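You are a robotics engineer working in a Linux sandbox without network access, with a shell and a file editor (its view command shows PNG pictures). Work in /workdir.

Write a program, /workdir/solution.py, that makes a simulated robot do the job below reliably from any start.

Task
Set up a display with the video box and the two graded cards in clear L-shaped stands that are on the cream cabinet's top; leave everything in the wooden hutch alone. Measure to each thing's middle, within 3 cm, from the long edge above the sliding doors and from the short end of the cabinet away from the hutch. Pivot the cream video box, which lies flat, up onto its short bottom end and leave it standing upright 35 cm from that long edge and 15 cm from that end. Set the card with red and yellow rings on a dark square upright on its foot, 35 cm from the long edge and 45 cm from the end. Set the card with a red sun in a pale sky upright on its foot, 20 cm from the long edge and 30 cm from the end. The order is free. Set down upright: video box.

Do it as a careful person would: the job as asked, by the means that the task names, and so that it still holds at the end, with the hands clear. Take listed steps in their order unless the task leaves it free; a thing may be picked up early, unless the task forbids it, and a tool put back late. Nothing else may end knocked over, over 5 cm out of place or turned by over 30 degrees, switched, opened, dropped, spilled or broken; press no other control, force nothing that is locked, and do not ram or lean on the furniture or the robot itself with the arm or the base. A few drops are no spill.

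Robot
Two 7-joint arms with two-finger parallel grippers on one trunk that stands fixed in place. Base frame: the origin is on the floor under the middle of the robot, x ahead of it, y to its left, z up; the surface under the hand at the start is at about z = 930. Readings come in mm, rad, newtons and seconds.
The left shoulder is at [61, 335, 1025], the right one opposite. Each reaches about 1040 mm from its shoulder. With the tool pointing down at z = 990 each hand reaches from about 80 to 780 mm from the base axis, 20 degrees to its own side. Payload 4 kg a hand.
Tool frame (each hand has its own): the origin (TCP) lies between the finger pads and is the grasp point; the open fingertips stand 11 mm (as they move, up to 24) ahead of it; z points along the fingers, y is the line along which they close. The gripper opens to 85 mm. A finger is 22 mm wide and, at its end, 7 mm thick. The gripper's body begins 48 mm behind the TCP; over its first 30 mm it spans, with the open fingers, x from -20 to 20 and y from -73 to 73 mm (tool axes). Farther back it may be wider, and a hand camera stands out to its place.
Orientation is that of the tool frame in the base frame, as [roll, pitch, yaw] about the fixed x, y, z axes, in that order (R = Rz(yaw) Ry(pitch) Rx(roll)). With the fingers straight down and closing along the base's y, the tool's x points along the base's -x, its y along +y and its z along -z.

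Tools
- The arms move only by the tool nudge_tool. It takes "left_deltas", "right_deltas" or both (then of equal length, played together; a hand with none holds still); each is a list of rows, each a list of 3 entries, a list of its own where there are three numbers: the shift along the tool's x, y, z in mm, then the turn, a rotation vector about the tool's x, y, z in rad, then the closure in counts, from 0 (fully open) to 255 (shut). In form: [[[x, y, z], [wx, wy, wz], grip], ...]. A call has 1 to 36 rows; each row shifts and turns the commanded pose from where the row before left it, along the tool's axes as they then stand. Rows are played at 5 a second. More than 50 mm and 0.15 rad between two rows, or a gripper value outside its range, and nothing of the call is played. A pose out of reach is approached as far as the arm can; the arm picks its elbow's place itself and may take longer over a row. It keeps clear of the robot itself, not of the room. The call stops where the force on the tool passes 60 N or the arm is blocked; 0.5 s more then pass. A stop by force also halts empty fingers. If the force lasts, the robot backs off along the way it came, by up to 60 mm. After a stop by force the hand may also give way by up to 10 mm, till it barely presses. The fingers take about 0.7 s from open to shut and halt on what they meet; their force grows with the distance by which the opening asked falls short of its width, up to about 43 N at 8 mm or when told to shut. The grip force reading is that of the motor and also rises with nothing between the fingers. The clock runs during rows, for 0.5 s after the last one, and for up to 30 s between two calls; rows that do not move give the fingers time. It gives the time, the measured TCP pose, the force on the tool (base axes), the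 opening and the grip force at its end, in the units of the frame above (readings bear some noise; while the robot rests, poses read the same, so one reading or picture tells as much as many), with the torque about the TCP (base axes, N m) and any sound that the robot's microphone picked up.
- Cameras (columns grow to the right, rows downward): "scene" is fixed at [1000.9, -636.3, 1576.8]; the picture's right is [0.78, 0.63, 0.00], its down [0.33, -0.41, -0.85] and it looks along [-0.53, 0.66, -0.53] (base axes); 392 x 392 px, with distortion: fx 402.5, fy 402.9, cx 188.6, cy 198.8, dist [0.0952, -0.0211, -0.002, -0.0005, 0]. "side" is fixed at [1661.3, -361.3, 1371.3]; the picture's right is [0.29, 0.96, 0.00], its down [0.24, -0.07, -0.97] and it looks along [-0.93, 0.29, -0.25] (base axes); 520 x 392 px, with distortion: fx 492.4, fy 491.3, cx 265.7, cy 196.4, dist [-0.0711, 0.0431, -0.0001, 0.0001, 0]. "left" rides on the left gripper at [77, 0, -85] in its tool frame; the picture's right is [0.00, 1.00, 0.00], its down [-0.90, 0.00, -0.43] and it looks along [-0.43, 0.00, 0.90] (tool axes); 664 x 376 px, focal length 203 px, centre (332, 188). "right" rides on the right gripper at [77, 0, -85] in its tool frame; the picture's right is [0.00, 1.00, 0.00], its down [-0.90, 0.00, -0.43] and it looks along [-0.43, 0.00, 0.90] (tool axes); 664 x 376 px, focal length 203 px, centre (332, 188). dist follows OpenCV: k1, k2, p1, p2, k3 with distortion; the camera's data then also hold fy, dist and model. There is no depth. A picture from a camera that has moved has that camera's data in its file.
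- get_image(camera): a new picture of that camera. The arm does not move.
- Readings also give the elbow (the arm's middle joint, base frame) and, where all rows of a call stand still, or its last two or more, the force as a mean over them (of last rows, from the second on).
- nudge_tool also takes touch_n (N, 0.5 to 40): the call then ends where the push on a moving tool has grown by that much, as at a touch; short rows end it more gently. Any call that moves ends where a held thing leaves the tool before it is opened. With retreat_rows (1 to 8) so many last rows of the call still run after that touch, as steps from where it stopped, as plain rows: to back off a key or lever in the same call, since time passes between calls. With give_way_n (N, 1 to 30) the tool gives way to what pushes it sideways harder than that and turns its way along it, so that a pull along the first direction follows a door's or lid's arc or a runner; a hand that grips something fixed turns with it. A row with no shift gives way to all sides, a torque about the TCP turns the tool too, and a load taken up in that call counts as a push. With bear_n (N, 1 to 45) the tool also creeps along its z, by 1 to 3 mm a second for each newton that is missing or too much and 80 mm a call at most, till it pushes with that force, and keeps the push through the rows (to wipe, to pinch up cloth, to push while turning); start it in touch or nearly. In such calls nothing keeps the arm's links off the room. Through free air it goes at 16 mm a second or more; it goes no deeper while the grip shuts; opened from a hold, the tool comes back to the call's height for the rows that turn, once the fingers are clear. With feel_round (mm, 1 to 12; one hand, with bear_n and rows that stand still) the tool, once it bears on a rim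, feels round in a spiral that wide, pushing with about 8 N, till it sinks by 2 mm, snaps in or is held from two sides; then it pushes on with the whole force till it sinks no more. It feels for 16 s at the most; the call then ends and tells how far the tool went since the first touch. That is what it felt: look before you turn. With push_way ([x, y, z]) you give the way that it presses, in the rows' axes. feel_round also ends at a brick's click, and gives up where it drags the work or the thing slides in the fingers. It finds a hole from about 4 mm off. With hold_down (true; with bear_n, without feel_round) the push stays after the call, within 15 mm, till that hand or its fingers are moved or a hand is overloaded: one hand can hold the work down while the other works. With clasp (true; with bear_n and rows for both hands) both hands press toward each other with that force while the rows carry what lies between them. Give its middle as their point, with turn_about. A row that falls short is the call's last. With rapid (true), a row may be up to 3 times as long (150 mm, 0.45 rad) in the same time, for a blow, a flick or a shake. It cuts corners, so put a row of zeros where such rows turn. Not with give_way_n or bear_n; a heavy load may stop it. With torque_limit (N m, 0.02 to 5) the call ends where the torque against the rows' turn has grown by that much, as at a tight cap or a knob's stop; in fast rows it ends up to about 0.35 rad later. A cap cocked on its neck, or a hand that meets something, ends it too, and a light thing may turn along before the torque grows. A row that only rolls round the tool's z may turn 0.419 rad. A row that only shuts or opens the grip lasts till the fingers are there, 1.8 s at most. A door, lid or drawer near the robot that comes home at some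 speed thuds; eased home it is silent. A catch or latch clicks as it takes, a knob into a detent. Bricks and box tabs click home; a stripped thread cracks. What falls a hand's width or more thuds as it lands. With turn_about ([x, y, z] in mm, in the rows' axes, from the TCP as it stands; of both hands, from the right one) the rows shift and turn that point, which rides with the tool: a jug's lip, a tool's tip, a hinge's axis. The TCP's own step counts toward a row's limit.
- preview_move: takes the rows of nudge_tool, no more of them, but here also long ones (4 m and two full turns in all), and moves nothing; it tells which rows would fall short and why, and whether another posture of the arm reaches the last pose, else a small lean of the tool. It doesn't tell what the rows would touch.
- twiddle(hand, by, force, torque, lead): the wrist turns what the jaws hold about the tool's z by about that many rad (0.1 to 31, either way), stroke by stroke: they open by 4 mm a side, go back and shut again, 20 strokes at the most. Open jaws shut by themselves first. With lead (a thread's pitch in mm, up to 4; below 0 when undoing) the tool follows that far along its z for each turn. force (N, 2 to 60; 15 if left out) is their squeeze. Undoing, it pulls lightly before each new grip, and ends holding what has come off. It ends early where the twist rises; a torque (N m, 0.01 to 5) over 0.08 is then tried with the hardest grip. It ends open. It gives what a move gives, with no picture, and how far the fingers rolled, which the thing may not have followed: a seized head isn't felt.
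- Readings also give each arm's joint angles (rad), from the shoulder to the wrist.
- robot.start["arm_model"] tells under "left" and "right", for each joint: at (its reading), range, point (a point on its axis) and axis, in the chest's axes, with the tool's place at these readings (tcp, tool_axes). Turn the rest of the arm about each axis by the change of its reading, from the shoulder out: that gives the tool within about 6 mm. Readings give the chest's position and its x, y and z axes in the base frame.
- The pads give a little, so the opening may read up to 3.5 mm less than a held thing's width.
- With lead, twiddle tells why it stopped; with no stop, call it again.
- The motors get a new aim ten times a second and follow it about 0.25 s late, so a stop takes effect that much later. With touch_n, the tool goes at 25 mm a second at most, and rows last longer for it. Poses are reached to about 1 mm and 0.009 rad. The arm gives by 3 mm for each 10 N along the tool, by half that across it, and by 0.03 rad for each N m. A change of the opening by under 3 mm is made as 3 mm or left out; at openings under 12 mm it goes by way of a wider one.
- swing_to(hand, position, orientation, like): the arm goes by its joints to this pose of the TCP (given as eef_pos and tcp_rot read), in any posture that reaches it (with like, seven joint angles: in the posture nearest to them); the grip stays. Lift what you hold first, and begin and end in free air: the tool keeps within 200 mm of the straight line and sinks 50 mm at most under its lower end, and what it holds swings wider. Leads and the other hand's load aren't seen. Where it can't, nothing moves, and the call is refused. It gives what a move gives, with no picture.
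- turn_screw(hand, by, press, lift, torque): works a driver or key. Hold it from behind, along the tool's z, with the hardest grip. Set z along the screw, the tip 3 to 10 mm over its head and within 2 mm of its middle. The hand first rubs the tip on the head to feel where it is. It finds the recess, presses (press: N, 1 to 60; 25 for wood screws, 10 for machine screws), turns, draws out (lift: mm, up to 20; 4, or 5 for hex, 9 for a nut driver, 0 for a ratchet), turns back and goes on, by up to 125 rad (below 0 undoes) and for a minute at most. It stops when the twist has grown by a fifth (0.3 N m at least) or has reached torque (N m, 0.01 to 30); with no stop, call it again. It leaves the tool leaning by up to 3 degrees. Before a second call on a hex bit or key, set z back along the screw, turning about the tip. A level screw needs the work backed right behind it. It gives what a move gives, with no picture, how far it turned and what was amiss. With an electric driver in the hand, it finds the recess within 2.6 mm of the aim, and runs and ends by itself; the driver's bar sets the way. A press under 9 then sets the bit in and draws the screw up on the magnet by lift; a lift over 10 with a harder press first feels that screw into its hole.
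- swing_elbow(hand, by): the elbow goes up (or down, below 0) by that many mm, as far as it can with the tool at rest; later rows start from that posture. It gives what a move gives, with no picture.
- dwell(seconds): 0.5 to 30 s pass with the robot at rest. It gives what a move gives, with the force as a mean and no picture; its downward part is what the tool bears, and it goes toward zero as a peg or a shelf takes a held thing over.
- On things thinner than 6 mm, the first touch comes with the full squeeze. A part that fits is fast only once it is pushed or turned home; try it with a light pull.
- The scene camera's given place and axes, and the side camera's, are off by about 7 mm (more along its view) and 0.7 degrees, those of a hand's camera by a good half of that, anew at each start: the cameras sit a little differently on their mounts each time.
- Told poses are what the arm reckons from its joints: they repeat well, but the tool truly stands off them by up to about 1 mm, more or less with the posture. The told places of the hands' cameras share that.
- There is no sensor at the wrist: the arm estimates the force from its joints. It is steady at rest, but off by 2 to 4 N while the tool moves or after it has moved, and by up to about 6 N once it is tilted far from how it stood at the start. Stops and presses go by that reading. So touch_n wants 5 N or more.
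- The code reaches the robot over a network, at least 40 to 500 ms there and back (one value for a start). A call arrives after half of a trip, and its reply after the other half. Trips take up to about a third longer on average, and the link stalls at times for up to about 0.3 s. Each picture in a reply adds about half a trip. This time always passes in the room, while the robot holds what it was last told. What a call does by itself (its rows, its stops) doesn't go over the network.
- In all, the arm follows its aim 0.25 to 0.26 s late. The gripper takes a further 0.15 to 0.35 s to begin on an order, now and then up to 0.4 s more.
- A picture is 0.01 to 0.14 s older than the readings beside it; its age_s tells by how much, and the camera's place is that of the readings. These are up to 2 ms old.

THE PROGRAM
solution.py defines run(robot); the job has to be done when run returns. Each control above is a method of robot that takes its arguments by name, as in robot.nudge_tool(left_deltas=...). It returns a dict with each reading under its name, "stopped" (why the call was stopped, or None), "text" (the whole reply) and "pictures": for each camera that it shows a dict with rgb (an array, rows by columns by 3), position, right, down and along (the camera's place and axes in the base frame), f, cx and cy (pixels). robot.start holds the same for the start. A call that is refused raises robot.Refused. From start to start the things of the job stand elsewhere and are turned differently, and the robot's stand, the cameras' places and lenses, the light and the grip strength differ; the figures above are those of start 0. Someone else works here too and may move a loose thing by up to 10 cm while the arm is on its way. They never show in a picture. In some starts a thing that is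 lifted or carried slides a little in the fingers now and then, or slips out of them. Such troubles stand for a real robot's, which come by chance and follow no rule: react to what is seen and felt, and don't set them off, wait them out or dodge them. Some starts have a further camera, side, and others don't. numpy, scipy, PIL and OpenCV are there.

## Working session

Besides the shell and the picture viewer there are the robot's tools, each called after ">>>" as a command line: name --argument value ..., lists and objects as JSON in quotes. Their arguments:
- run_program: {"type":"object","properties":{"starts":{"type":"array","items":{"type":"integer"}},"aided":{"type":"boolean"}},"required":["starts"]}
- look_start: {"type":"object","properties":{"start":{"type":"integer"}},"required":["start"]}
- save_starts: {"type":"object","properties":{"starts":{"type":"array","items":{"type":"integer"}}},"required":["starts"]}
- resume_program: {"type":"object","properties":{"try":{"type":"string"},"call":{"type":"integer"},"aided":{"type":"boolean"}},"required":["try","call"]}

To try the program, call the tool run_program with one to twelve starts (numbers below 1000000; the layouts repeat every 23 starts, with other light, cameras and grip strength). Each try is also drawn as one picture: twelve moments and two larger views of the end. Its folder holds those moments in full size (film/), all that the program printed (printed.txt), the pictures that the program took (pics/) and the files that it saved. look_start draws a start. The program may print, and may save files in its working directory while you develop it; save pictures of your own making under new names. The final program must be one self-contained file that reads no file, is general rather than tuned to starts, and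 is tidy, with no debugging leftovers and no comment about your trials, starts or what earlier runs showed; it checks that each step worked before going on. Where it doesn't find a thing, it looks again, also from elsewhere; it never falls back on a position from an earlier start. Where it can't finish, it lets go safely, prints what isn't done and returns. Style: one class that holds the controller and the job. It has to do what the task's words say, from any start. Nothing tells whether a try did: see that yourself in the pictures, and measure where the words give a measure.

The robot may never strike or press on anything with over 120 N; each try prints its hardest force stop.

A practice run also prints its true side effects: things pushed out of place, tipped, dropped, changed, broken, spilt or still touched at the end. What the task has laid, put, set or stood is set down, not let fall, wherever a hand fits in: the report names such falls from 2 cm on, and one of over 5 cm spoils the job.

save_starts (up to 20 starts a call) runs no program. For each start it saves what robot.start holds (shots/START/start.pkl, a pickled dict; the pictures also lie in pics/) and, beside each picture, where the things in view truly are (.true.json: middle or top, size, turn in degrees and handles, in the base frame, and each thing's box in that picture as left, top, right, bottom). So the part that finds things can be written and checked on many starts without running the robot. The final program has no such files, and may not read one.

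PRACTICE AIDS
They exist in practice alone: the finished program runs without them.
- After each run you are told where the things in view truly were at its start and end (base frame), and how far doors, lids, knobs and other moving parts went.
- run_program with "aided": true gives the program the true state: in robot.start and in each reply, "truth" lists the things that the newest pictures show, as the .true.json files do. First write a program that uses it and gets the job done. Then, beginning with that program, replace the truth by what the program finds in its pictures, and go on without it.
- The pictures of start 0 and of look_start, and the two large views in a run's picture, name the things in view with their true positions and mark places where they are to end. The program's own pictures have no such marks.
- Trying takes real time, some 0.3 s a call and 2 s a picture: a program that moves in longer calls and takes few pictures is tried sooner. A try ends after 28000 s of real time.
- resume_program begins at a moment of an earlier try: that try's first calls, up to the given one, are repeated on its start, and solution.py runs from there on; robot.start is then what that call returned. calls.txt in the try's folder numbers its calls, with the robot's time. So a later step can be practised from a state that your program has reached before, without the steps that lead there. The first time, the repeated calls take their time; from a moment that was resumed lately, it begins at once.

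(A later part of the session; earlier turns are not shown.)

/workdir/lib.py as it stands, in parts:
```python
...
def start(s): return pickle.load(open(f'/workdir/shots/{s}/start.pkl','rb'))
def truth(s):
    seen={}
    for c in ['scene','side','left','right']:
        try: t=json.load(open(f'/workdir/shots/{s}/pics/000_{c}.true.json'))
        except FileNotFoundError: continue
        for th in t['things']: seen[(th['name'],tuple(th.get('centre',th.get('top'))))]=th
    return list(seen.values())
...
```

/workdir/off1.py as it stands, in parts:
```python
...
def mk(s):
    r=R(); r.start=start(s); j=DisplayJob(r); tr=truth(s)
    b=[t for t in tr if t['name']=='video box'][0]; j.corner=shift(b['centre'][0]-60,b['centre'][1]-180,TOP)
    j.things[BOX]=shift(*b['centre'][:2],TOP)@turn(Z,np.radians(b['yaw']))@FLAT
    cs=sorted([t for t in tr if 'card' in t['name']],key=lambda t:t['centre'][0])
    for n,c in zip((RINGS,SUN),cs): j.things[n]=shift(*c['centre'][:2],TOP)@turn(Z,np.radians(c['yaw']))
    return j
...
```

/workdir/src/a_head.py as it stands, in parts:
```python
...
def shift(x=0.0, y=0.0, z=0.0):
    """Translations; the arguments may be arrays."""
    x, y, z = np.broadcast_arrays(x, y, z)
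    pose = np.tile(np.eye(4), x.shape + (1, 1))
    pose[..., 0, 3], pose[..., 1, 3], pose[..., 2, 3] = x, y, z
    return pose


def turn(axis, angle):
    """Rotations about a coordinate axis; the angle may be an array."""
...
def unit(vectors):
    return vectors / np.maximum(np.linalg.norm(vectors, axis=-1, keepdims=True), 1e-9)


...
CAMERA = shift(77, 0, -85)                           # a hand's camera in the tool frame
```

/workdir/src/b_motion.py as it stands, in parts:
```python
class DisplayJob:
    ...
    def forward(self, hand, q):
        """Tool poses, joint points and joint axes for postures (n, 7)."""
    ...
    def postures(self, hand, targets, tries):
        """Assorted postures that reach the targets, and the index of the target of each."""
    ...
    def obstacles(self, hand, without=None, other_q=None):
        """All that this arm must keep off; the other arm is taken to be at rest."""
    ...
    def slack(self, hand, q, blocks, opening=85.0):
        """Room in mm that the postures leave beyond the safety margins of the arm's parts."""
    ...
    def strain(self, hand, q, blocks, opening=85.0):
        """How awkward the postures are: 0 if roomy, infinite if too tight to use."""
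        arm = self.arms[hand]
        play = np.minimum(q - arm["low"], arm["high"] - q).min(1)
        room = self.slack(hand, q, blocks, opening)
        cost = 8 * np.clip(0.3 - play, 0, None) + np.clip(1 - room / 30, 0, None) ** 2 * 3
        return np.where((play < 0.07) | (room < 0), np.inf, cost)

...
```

View /workdir/pics/conf.png

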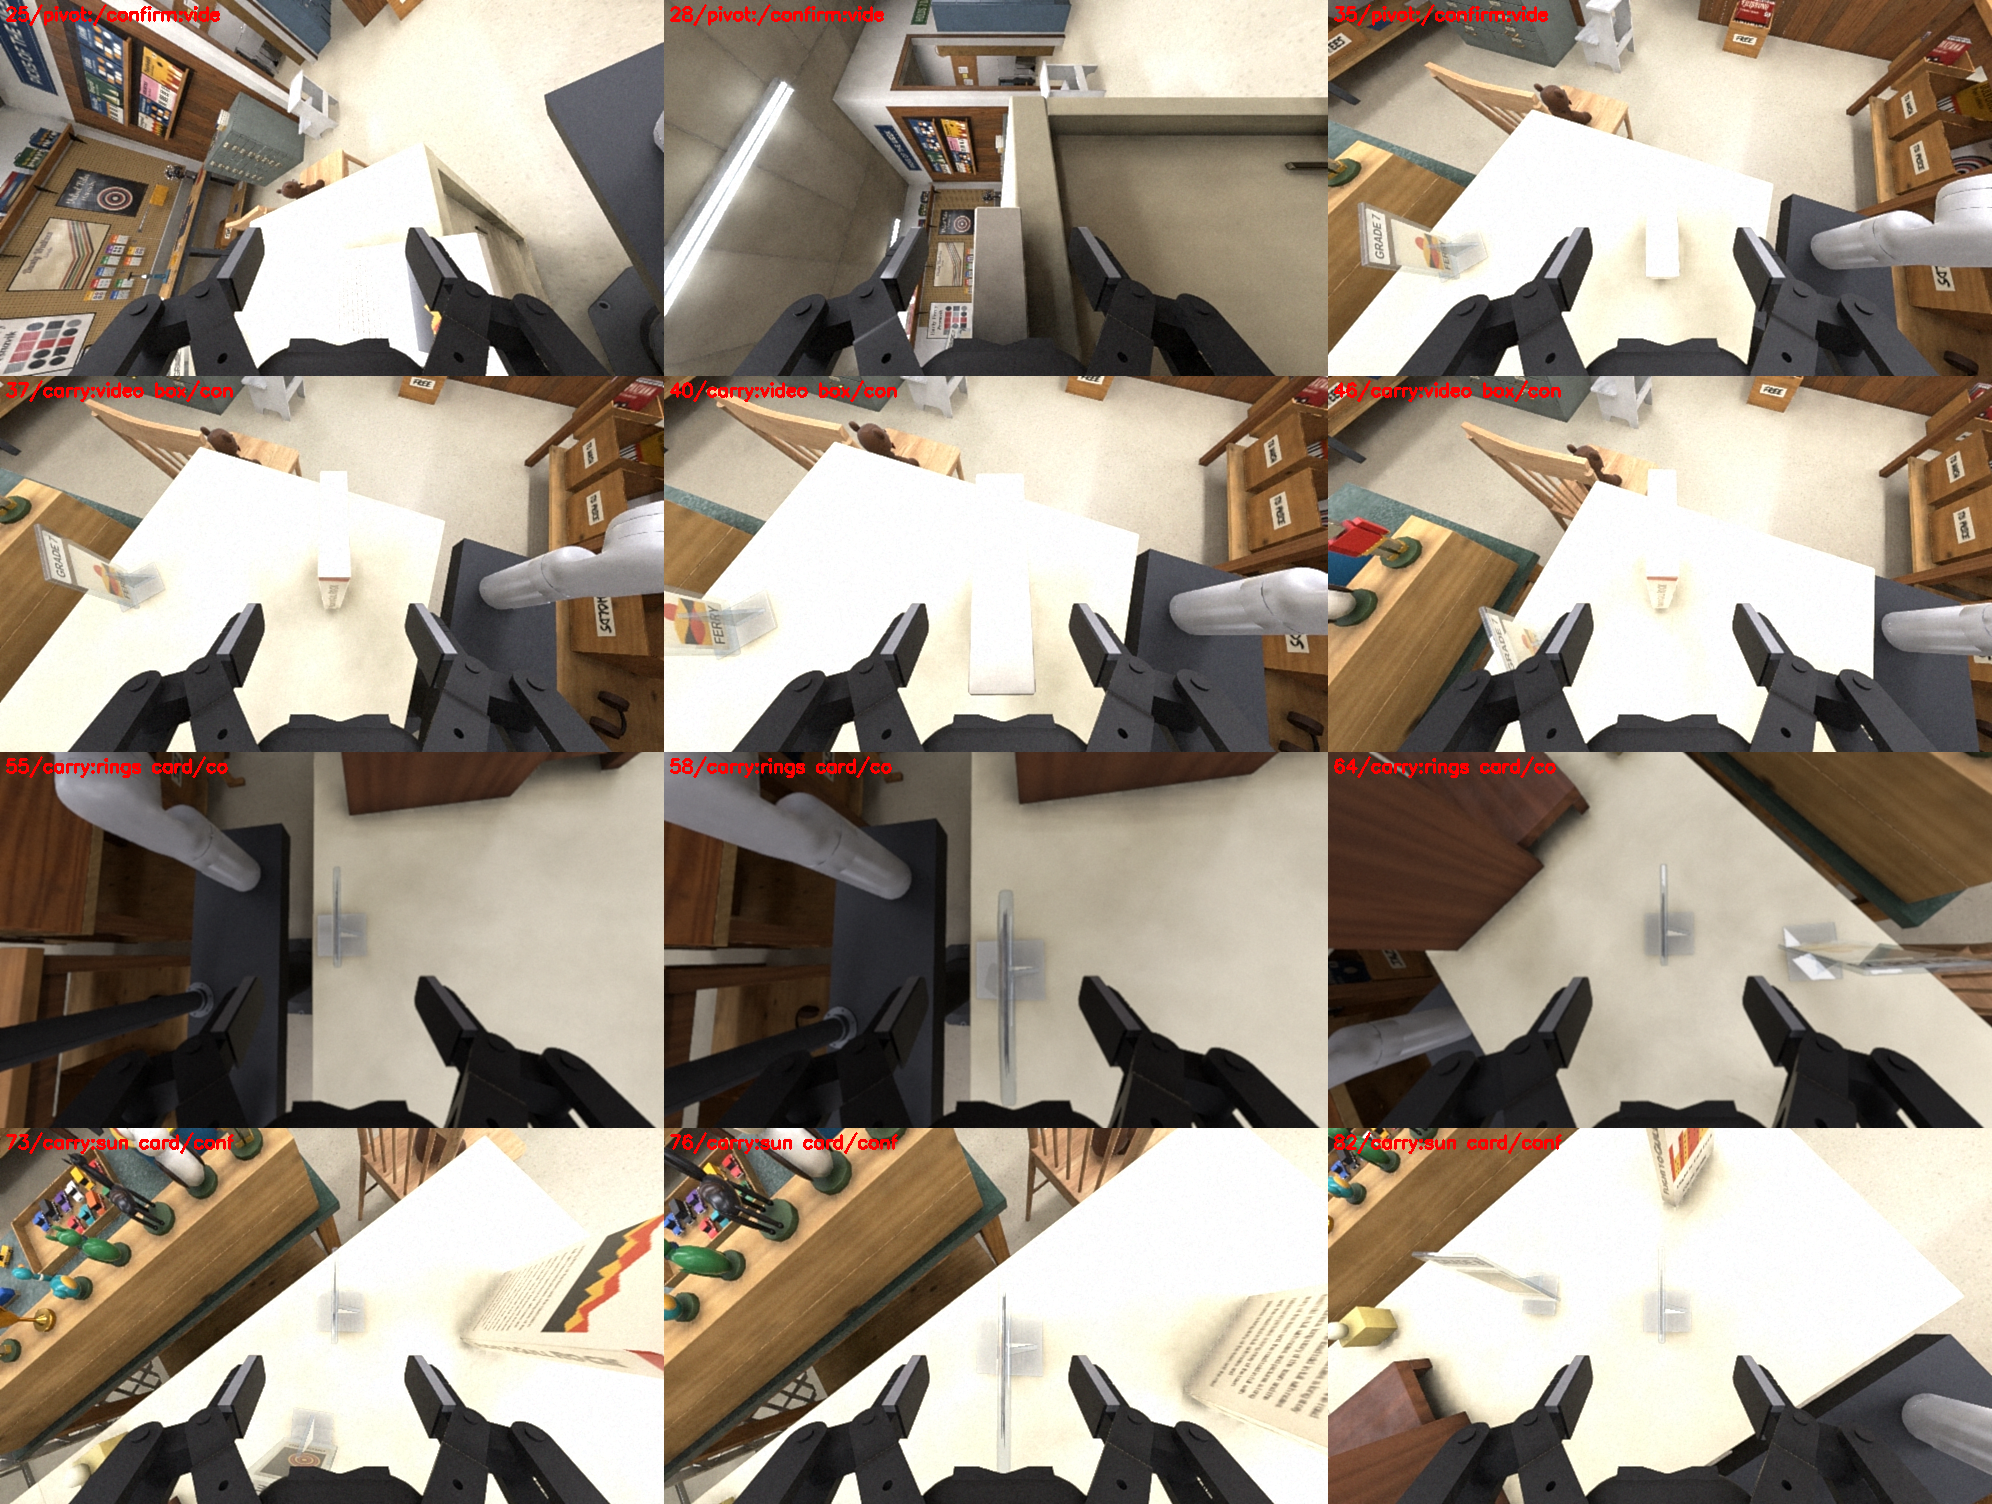

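```bash
cd /workdir && cat off1.py cov.py && python - <<'EOF'
from lib import *
for s in list(range(23))+[23,24,29]:
    T=truth(s); st=start(s)
    b=[t for t in T if t['name']=='video box'][0]
    top=[t for t in T if t['name']=='cream cabinet top']
    c=np.array([top[0]['top'][0]-275,top[0]['top'][1]-280]) if top else np.array(b['centre'][:2])-[60,180]
    cs=sorted([t for t in T if 'card' in t['name']],key=lambda t:t['centre'][0])
    print(s,c.round(),'box',(np.array(b['centre'][:2])-c).round(),b['yaw'],[((np.array(t['centre'][:2])-c).round().tolist(),t['yaw']) for t in cs],st['left_eef_pos'],st['right_eef_pos'])
EOF
```

```text
import time,sys
from lib import start,truth
exec(open('src/a_head.py').read()+open('src/b_motion.py').read()+open('src/d_plan.py').read())
class R: pass
def mk(s):
    r=R(); r.start=start(s); j=DisplayJob(r); tr=truth(s)
    b=[t for t in tr if t['name']=='video box'][0]; j.corner=shift(b['centre'][0]-60,b['centre'][1]-180,TOP)
    j.things[BOX]=shift(*b['centre'][:2],TOP)@turn(Z,np.radians(b['yaw']))@FLAT
    cs=sorted([t for t in tr if 'card' in t['name']],key=lambda t:t['centre'][0])
    for n,c in zip((RINGS,SUN),cs): j.things[n]=shift(*c['centre'][:2],TOP)@turn(Z,np.radians(c['yaw']))
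    return j
def ang(T): return np.round(np.degrees([np.arccos(-T[2,2]),np.arctan2(T[1,2],T[0,2])]))
if __name__=='__main__':
  for s in range(23):
    j=mk(s); t=time.time(); p=j.plan_pivot()
    print(s,j.corner[:2,3],end=' ')
    if p is None: print('no pivot'); 
    else:
        up=p['path'][-1]@np.linalg.inv(p['hold'])
        print(p['hand'],round(p['cost'],2),ang(p['approach'][-1]),p['hold'][:3,3].round(),(up[:2,3]-j.corner[:2,3]).round(),p['hover'].round(1),round(time.time()-t,1),'way',len(j.route(p['hand'],p['hover']) or []))
        j.things[BOX]=up
    for n in (BOX,SUN,RINGS):
        if j.lies_flat(j.things[n]): continue
        t=time.time(); g=apply(j.corner,[[*GOALS[n],0]])[0,:2]; p=j.plan_carry(n,g)
        if p is None: print('    ',n,'NONE',round(time.time()-t,1)); continue
        new=shift(z=-LIFT)@p['path'][-1]@np.linalg.inv(p['hold']); held=p['grasp']@np.linalg.inv(p['hold'])
        print('    ',n,p['hand'],round(p['cost'],2),ang(p['grasp']),'skew',np.degrees(wrap(heading(held)-heading(j.things[n]))).round(),'swivel',np.degrees(wrap(heading(new)-heading(held))).round(),p['hover'].round(1),round(time.time()-t,1))
        j.things[n]=new
import sys
from off1 import *
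from lib import *
def camof(T):
    return dict(position=apply(T,[[77,0,-85]])[0],right=T[:3,:3]@[0,1,0],down=T[:3,:3]@[-.903,0,-.43],along=T[:3,:3]@[-.43,0,.903],f=203,cx=332,cy=188)
def vis(c,P):
    uv=project(c,P); z=(P-c['position'])@c['along']
    return (z>10)&(uv[...,0]>3)&(uv[...,0]<660)&(uv[...,1]>3)&((uv[...,1]<215)|((uv[...,1]<280)&(abs(uv[...,0]-332)<60))|((uv[...,1]<290)&(abs(uv[...,0]-332)>200)))
for s in [0,1,2,3,6]:
    j=mk(s); j.things={}; j.clutter=[j.block(j.corner,(-40,0,0),(550,670,200))]; got=[]
    def bring(hand,q):
        got.append(camof(j.forward(hand,q[None])[0][0])); j.state[hand+'_joint angles']=q; return True
    j.bring=bring
    for hand,place,target in VIEWS:
        ok=j.aim(hand,*apply(j.corner,[place,target]))
        print(ok,(got[-1]['position']-j.corner[:3,3]).round(),project(got[-1],apply(j.corner,[target])[0]).round(),end=' | ')
    print()
    a,b=np.meshgrid(np.arange(30,540,50),np.arange(30,660,50),indexing='ij')
    n=0
    for c in got:
        P=np.stack([a,b,0*a],-1)+j.corner[:3,3]
        n=n+(vis(c,P)&vis(c,P+[0,0,130]))
    print(j.corner[:2,3]); print(n)
0 [ 300. -350.] box [ 60. 180.] -90.0 [([39.0, 423.0], 85.0), ([439.0, 306.0], 163.0)] [440.6, 130.1, 1131.2] [335.6, -170.1, 1216.3]
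1 [ 350. -300.] box [ 60. 180.] -90.0 [([55.0, 467.0], 5.0), ([362.0, 326.0], -124.0)] [351.1, 135.5, 1179.7] [356.8, -118.7, 1207.8]
2 [ 300. -350.] box [ 60. 180.] -90.0 [([43.0, 491.0], -90.0), ([471.0, 311.0], 144.0)] [360.9, 103.9, 1164.2] [322.7, -193.7, 1195.6]
3 [ 300. -300.] box [ 60. 180.] -90.0 [([82.0, 429.0], 157.0), ([469.0, 525.0], -47.0)] [403.2, 220.8, 1164.9] [445.9, -112.6, 1130.8]
4 [ 300. -350.] box [ 60. 180.] -90.0 [([135.0, 462.0], 114.0), ([512.0, 418.0], 170.0)] [345.1, 149.9, 1212.3] [399.7, -227.1, 1169.3]
5 [ 350. -350.] box [ 60. 180.] -90.0 [([136.0, 445.0], -90.0), ([478.0, 323.0], 13.0)] [362.0, 104.6, 1152.3] [427.1, -169.9, 1131.3]
6 [ 400. -250.] box [ 60. 180.] -90.0 [([219.0, 462.0], -87.0), ([456.0, 515.0], -72.0)] [384.8, 251.5, 1130.8] [362.0, -102.6, 1165.5]
7 [ 300. -350.] box [ 60. 180.] -90.0 [([308.0, 354.0], -97.0), ([445.0, 344.0], 106.0)] [447.9, 104.1, 1131.1] [387.2, -248.6, 1131.0]
8 [ 350. -300.] box [ 60. 180.] -90.0 [([251.0, 441.0], -162.0), ([495.0, 289.0], 31.0)] [407.9, 212.1, 1131.2] [351.5, -133.6, 1200.9]
9 [ 400. -300.] box [ 60. 180.] -90.0 [([305.0, 369.0], 133.0), ([425.0, 286.0], 135.0)] [426.7, 171.3, 1131.1] [422.8, -180.8, 1130.8]
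10 [ 350. -300.] box [ 60. 180.] -90.0 [([277.0, 510.0], 153.0), ([416.0, 332.0], -84.0)] [422.6, 181.5, 1131.1] [362.0, -100.8, 1194.4]
11 [ 300. -350.] box [ 60. 180.] -90.0 [([60.0, 526.0], 79.0), ([316.0, 344.0], 78.0)] [349.2, 139.9, 1172.6] [421.4, -183.9, 1131.1]
12 [ 300. -300.] box [ 60. 180.] -90.0 [([220.0, 490.0], 7.0), ([413.0, 305.0], -20.0)] [401.7, 223.9, 1171.2] [440.4, -131.5, 1131.6]
13 [ 350. -300.] box [ 60. 180.] -90.0 [([96.0, 342.0], 179.0), ([471.0, 300.0], 174.0)] [432.6, 154.8, 1131.2] [341.8, -157.2, 1213.5]
14 [ 350. -350.] box [ 60. 180.] -90.0 [([107.0, 437.0], 179.0), ([445.0, 348.0], 72.0)] [421.7, 184.2, 1131.3] [425.7, -174.4, 1131.0]
15 [ 400. -250.] box [ 60. 180.] -90.0 [([203.0, 435.0], 39.0), ([518.0, 520.0], 1.0)] [341.2, 159.3, 1178.9] [364.3, -92.4, 1203.8]
16 [ 350. -350.] box [ 60. 180.] -90.0 [([205.0, 363.0], 108.0), ([471.0, 269.0], 102.0)] [357.2, 117.2, 1153.8] [394.9, -235.1, 1161.1]
17 [ 300. -300.] box [ 60. 180.] -90.0 [([117.0, 478.0], 26.0), ([486.0, 382.0], -168.0)] [432.4, 156.8, 1130.7] [353.6, -128.3, 1172.9]
18 [ 350. -350.] box [ 60. 180.] -90.0 [([172.0, 522.0], 12.0), ([484.0, 327.0], 129.0)] [435.4, 148.4, 1131.0] [324.7, -190.3, 1198.9]
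19 [ 300. -300.] box [ 60. 180.] -90.0 [([235.0, 410.0], -10.0), ([298.0, 275.0], -72.0)] [345.8, 147.2, 1178.8] [346.3, -148.2, 1208.2]
20 [ 300. -300.] box [ 60. 180.] -90.0 [([244.0, 420.0], 145.0), ([404.0, 311.0], -159.0)] [358.3, 114.1, 1187.3] [334.3, -173.1, 1208.3]
21 [ 300. -300.] box [ 60. 180.] -90.0 [([221.0, 391.0], 33.0), ([421.0, 309.0], -63.0)] [349.7, 139.4, 1215.9] [340.3, -160.6, 1205.1]
22 [ 300. -350.] box [ 60. 180.] -90.0 [([115.0, 425.0], -44.0), ([321.0, 311.0], 49.0)] [360.9, 106.9, 1175.4] [327.8, -184.7, 1182.1]
23 [ 300. -350.] box [ 60. 180.] -90.0 [([39.0, 423.0], 85.0), ([439.0, 306.0], 163.0)] [428.5, 165.7, 1130.9] [416.8, -194.9, 1159.2]
24 [ 350. -300.] box [ 60. 180.] -90.0 [([55.0, 467.0], 5.0), ([362.0, 326.0], -124.0)] [430.3, 162.6, 1130.8] [353.1, -130.6, 1178.7]
29 [ 400. -250.] box [ 60. 180.] -90.0 [([219.0, 462.0], -87.0), ([456.0, 515.0], -72.0)] [387.5, 248.8, 1169.8] [371.2, -61.2, 1130.9]
```

```bash
cd /workdir && cat > off5.py <<'EOF'
from off1 import *
j=mk(0); j.things={}
for hand,side in (('left',1),('right',-1)):
    print(hand,j.rest[hand].round(2), j.forward(hand,j.rest[hand][None])[1][0][[3,5]].round())
    for place in [(170,300*side,1290),(200,330*side,1330),(230,330*side,1280),(170,420*side,1290),(200,250*side,1350)]:
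      for roll in (0,np.pi):
        sight=np.array([600,0,950.])-place
        T=shift(*place)@turn(Z,np.arctan2(sight[1],sight[0]))@turn(Y,np.arccos(unit(sight)[2]))@turn(Z,roll)@turn(Y,0.15)@np.linalg.inv(CAMERA)
        q,k=j.postures(hand,T[None],200)
        if not len(q): print('  ',place,roll,'none'); continue
        c=j.strain(hand,q,j.obstacles(hand))+0.5*np.linalg.norm(q-j.rest[hand],axis=1); n=np.argmin(c)
        tool,pts,_=j.forward(hand,q[n][None])
        print('  ',place,round(roll),round(c[n],2),q[n].round(2),'tcp',tool[0,:3,3].round(),'elbow',pts[0,3].round(),'wrist',pts[0,5].round(),'slack',j.slack(hand,q[n][None],j.obstacles(hand)).round())
print(j.arms['left']['low'],j.arms['left']['high'])
EOF
python off5.py
```

```text
left [-0.2  -0.39  0.01  1.69  0.    1.84  2.75] [[ -98.  303. 1414.]
 [ 200.  360. 1499.]]
   (170, 300, 1290) 0 0.8 [ 1.21 -0.77  0.09  1.77  0.44  1.37  2.72] tcp [ 264.  234. 1291.] elbow [ -40.  606. 1327.] wrist [  74.  367. 1497.] slack [127.]
   (170, 300, 1290) 3 1.46 [-0.74 -0.73  0.61  2.31 -0.73  1.72  1.75] tcp [ 207.  274. 1185.] elbow [-150.  149. 1341.] wrist [ -24.  435. 1312.] slack [46.]
   (200, 330, 1330) 0 0.95 [ 1.53 -0.76  0.2   1.57  0.58  1.6   2.73] tcp [ 288.  257. 1325.] elbow [  53.  619. 1330.] wrist [ 119.  397. 1543.] slack [60.]
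   (200, 330, 1330) 3 0.78 [-0.58 -0.59  0.58  2.12 -0.76  1.72  1.69] tcp [ 231.  305. 1222.] elbow [-138.  207. 1375.] wrist [  19.  479. 1366.] slack [43.]
   (230, 330, 1280) 0 3.35 [ 1.56 -0.85  0.28  1.76  0.62  1.43  2.75] tcp [ 316.  254. 1280.] elbow [  62.  646. 1302.] wrist [ 145.  406. 1488.] slack [3.]
   (230, 330, 1280) 3 1.27 [-0.72 -0.44  0.54  2.3  -0.82  1.68  2.  ] tcp [ 263.  300. 1174.] elbow [ -76.  219. 1408.] wrist [  54.  487. 1305.] slack [30.]
   (170, 420, 1290) 0 1.07 [ 1.56 -1.05  0.07  1.68  0.61  1.71  2.76] tcp [ 252.  340. 1298.] elbow [  61.  695. 1235.] wrist [  78.  510. 1489.] slack [108.]
   (170, 420, 1290) 3 0.82 [-0.08 -0.52  1.23  2.12 -0.61  1.72  1.98] tcp [ 207.  384. 1188.] elbow [-144.  323. 1393.] wrist [   0.  586. 1298.] slack [71.]
   (200, 250, 1350) 0 0.82 [ 1.32 -0.52  0.18  1.48  0.45  1.53  2.7 ] tcp [ 297.  190. 1337.] elbow [  14.  532. 1391.] wrist [ 124.  298. 1570.] slack [111.]
   (200, 250, 1350) 3 0.93 [-0.8  -0.81  0.26  2.09 -0.84  1.73  1.35] tcp [ 227.  233. 1240.] elbow [-155.  116. 1316.] wrist [   4.  373. 1402.] slack [43.]
right [-0.2  -0.39  0.01  1.69  0.    1.84  2.75] [[ -98. -303. 1414.]
 [ 200. -360. 1499.]]
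   (170, -300, 1290) 0 0.79 [ 1.19 -0.77  0.09  1.77  0.43  1.36  2.74] tcp [ 264. -234. 1291.] elbow [ -45. -604. 1327.] wrist [  74. -367. 1497.] slack [148.]
   (170, -300, 1290) 3 1.52 [-0.5  -0.84  0.6   2.31 -0.71  1.55  1.56] tcp [ 207. -274. 1185.] elbow [-216. -186. 1308.] wrist [ -24. -435. 1312.] slack [32.]
   (200, -330, 1330) 0 0.94 [ 1.51 -0.76  0.2   1.57  0.57  1.59  2.75] tcp [ 288. -257. 1325.] elbow [  48. -618. 1331.] wrist [ 119. -397. 1543.] slack [147.]
   (200, -330, 1330) 3 0.78 [-0.6  -0.59  0.58  2.13 -0.77  1.73  1.7 ] tcp [ 231. -305. 1222.] elbow [-134. -205. 1377.] wrist [  19. -479. 1366.] slack [39.]
   (230, -330, 1280) 0 1.02 [ 1.6  -0.86  0.27  1.76  0.65  1.46  2.71] tcp [ 316. -254. 1280.] elbow [  76. -648. 1300.] wrist [ 145. -406. 1488.] slack [144.]
   (230, -330, 1280) 3 1.27 [-0.72 -0.44  0.54  2.3  -0.82  1.68  2.  ] tcp [ 263. -300. 1174.] elbow [ -76. -219. 1408.] wrist [  54. -487. 1305.] slack [30.]
   (170, -420, 1290) 0 1.01 [ 1.59 -1.05  0.05  1.68  0.63  1.72  2.74] tcp [ 252. -340. 1298.] elbow [  71. -695. 1235.] wrist [  78. -510. 1489.] slack [106.]
   (170, -420, 1290) 3 0.82 [-0.08 -0.52  1.23  2.12 -0.61  1.71  1.97] tcp [ 207. -384. 1188.] elbow [-145. -324. 1392.] wrist [   0. -586. 1298.] slack [71.]
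   (200, -250, 1350) 0 0.83 [ 1.34 -0.52  0.18  1.48  0.47  1.54  2.69] tcp [ 297. -190. 1337.] elbow [  17. -533. 1391.] wrist [ 124. -298. 1570.] slack [151.]
   (200, -250, 1350) 3 0.94 [-0.68 -0.83  0.26  2.09 -0.82  1.64  1.26] tcp [ 227. -233. 1240.] elbow [-186. -140. 1309.] wrist [   4. -373. 1402.] slack [62.]
[-3.05433 -2.19911 -3.05433  0.23491 -3.05433 -2.04204 -3.05433] [3.05433 2.19911 3.05433 2.53073 3.05433 2.04204 3.05433]
```

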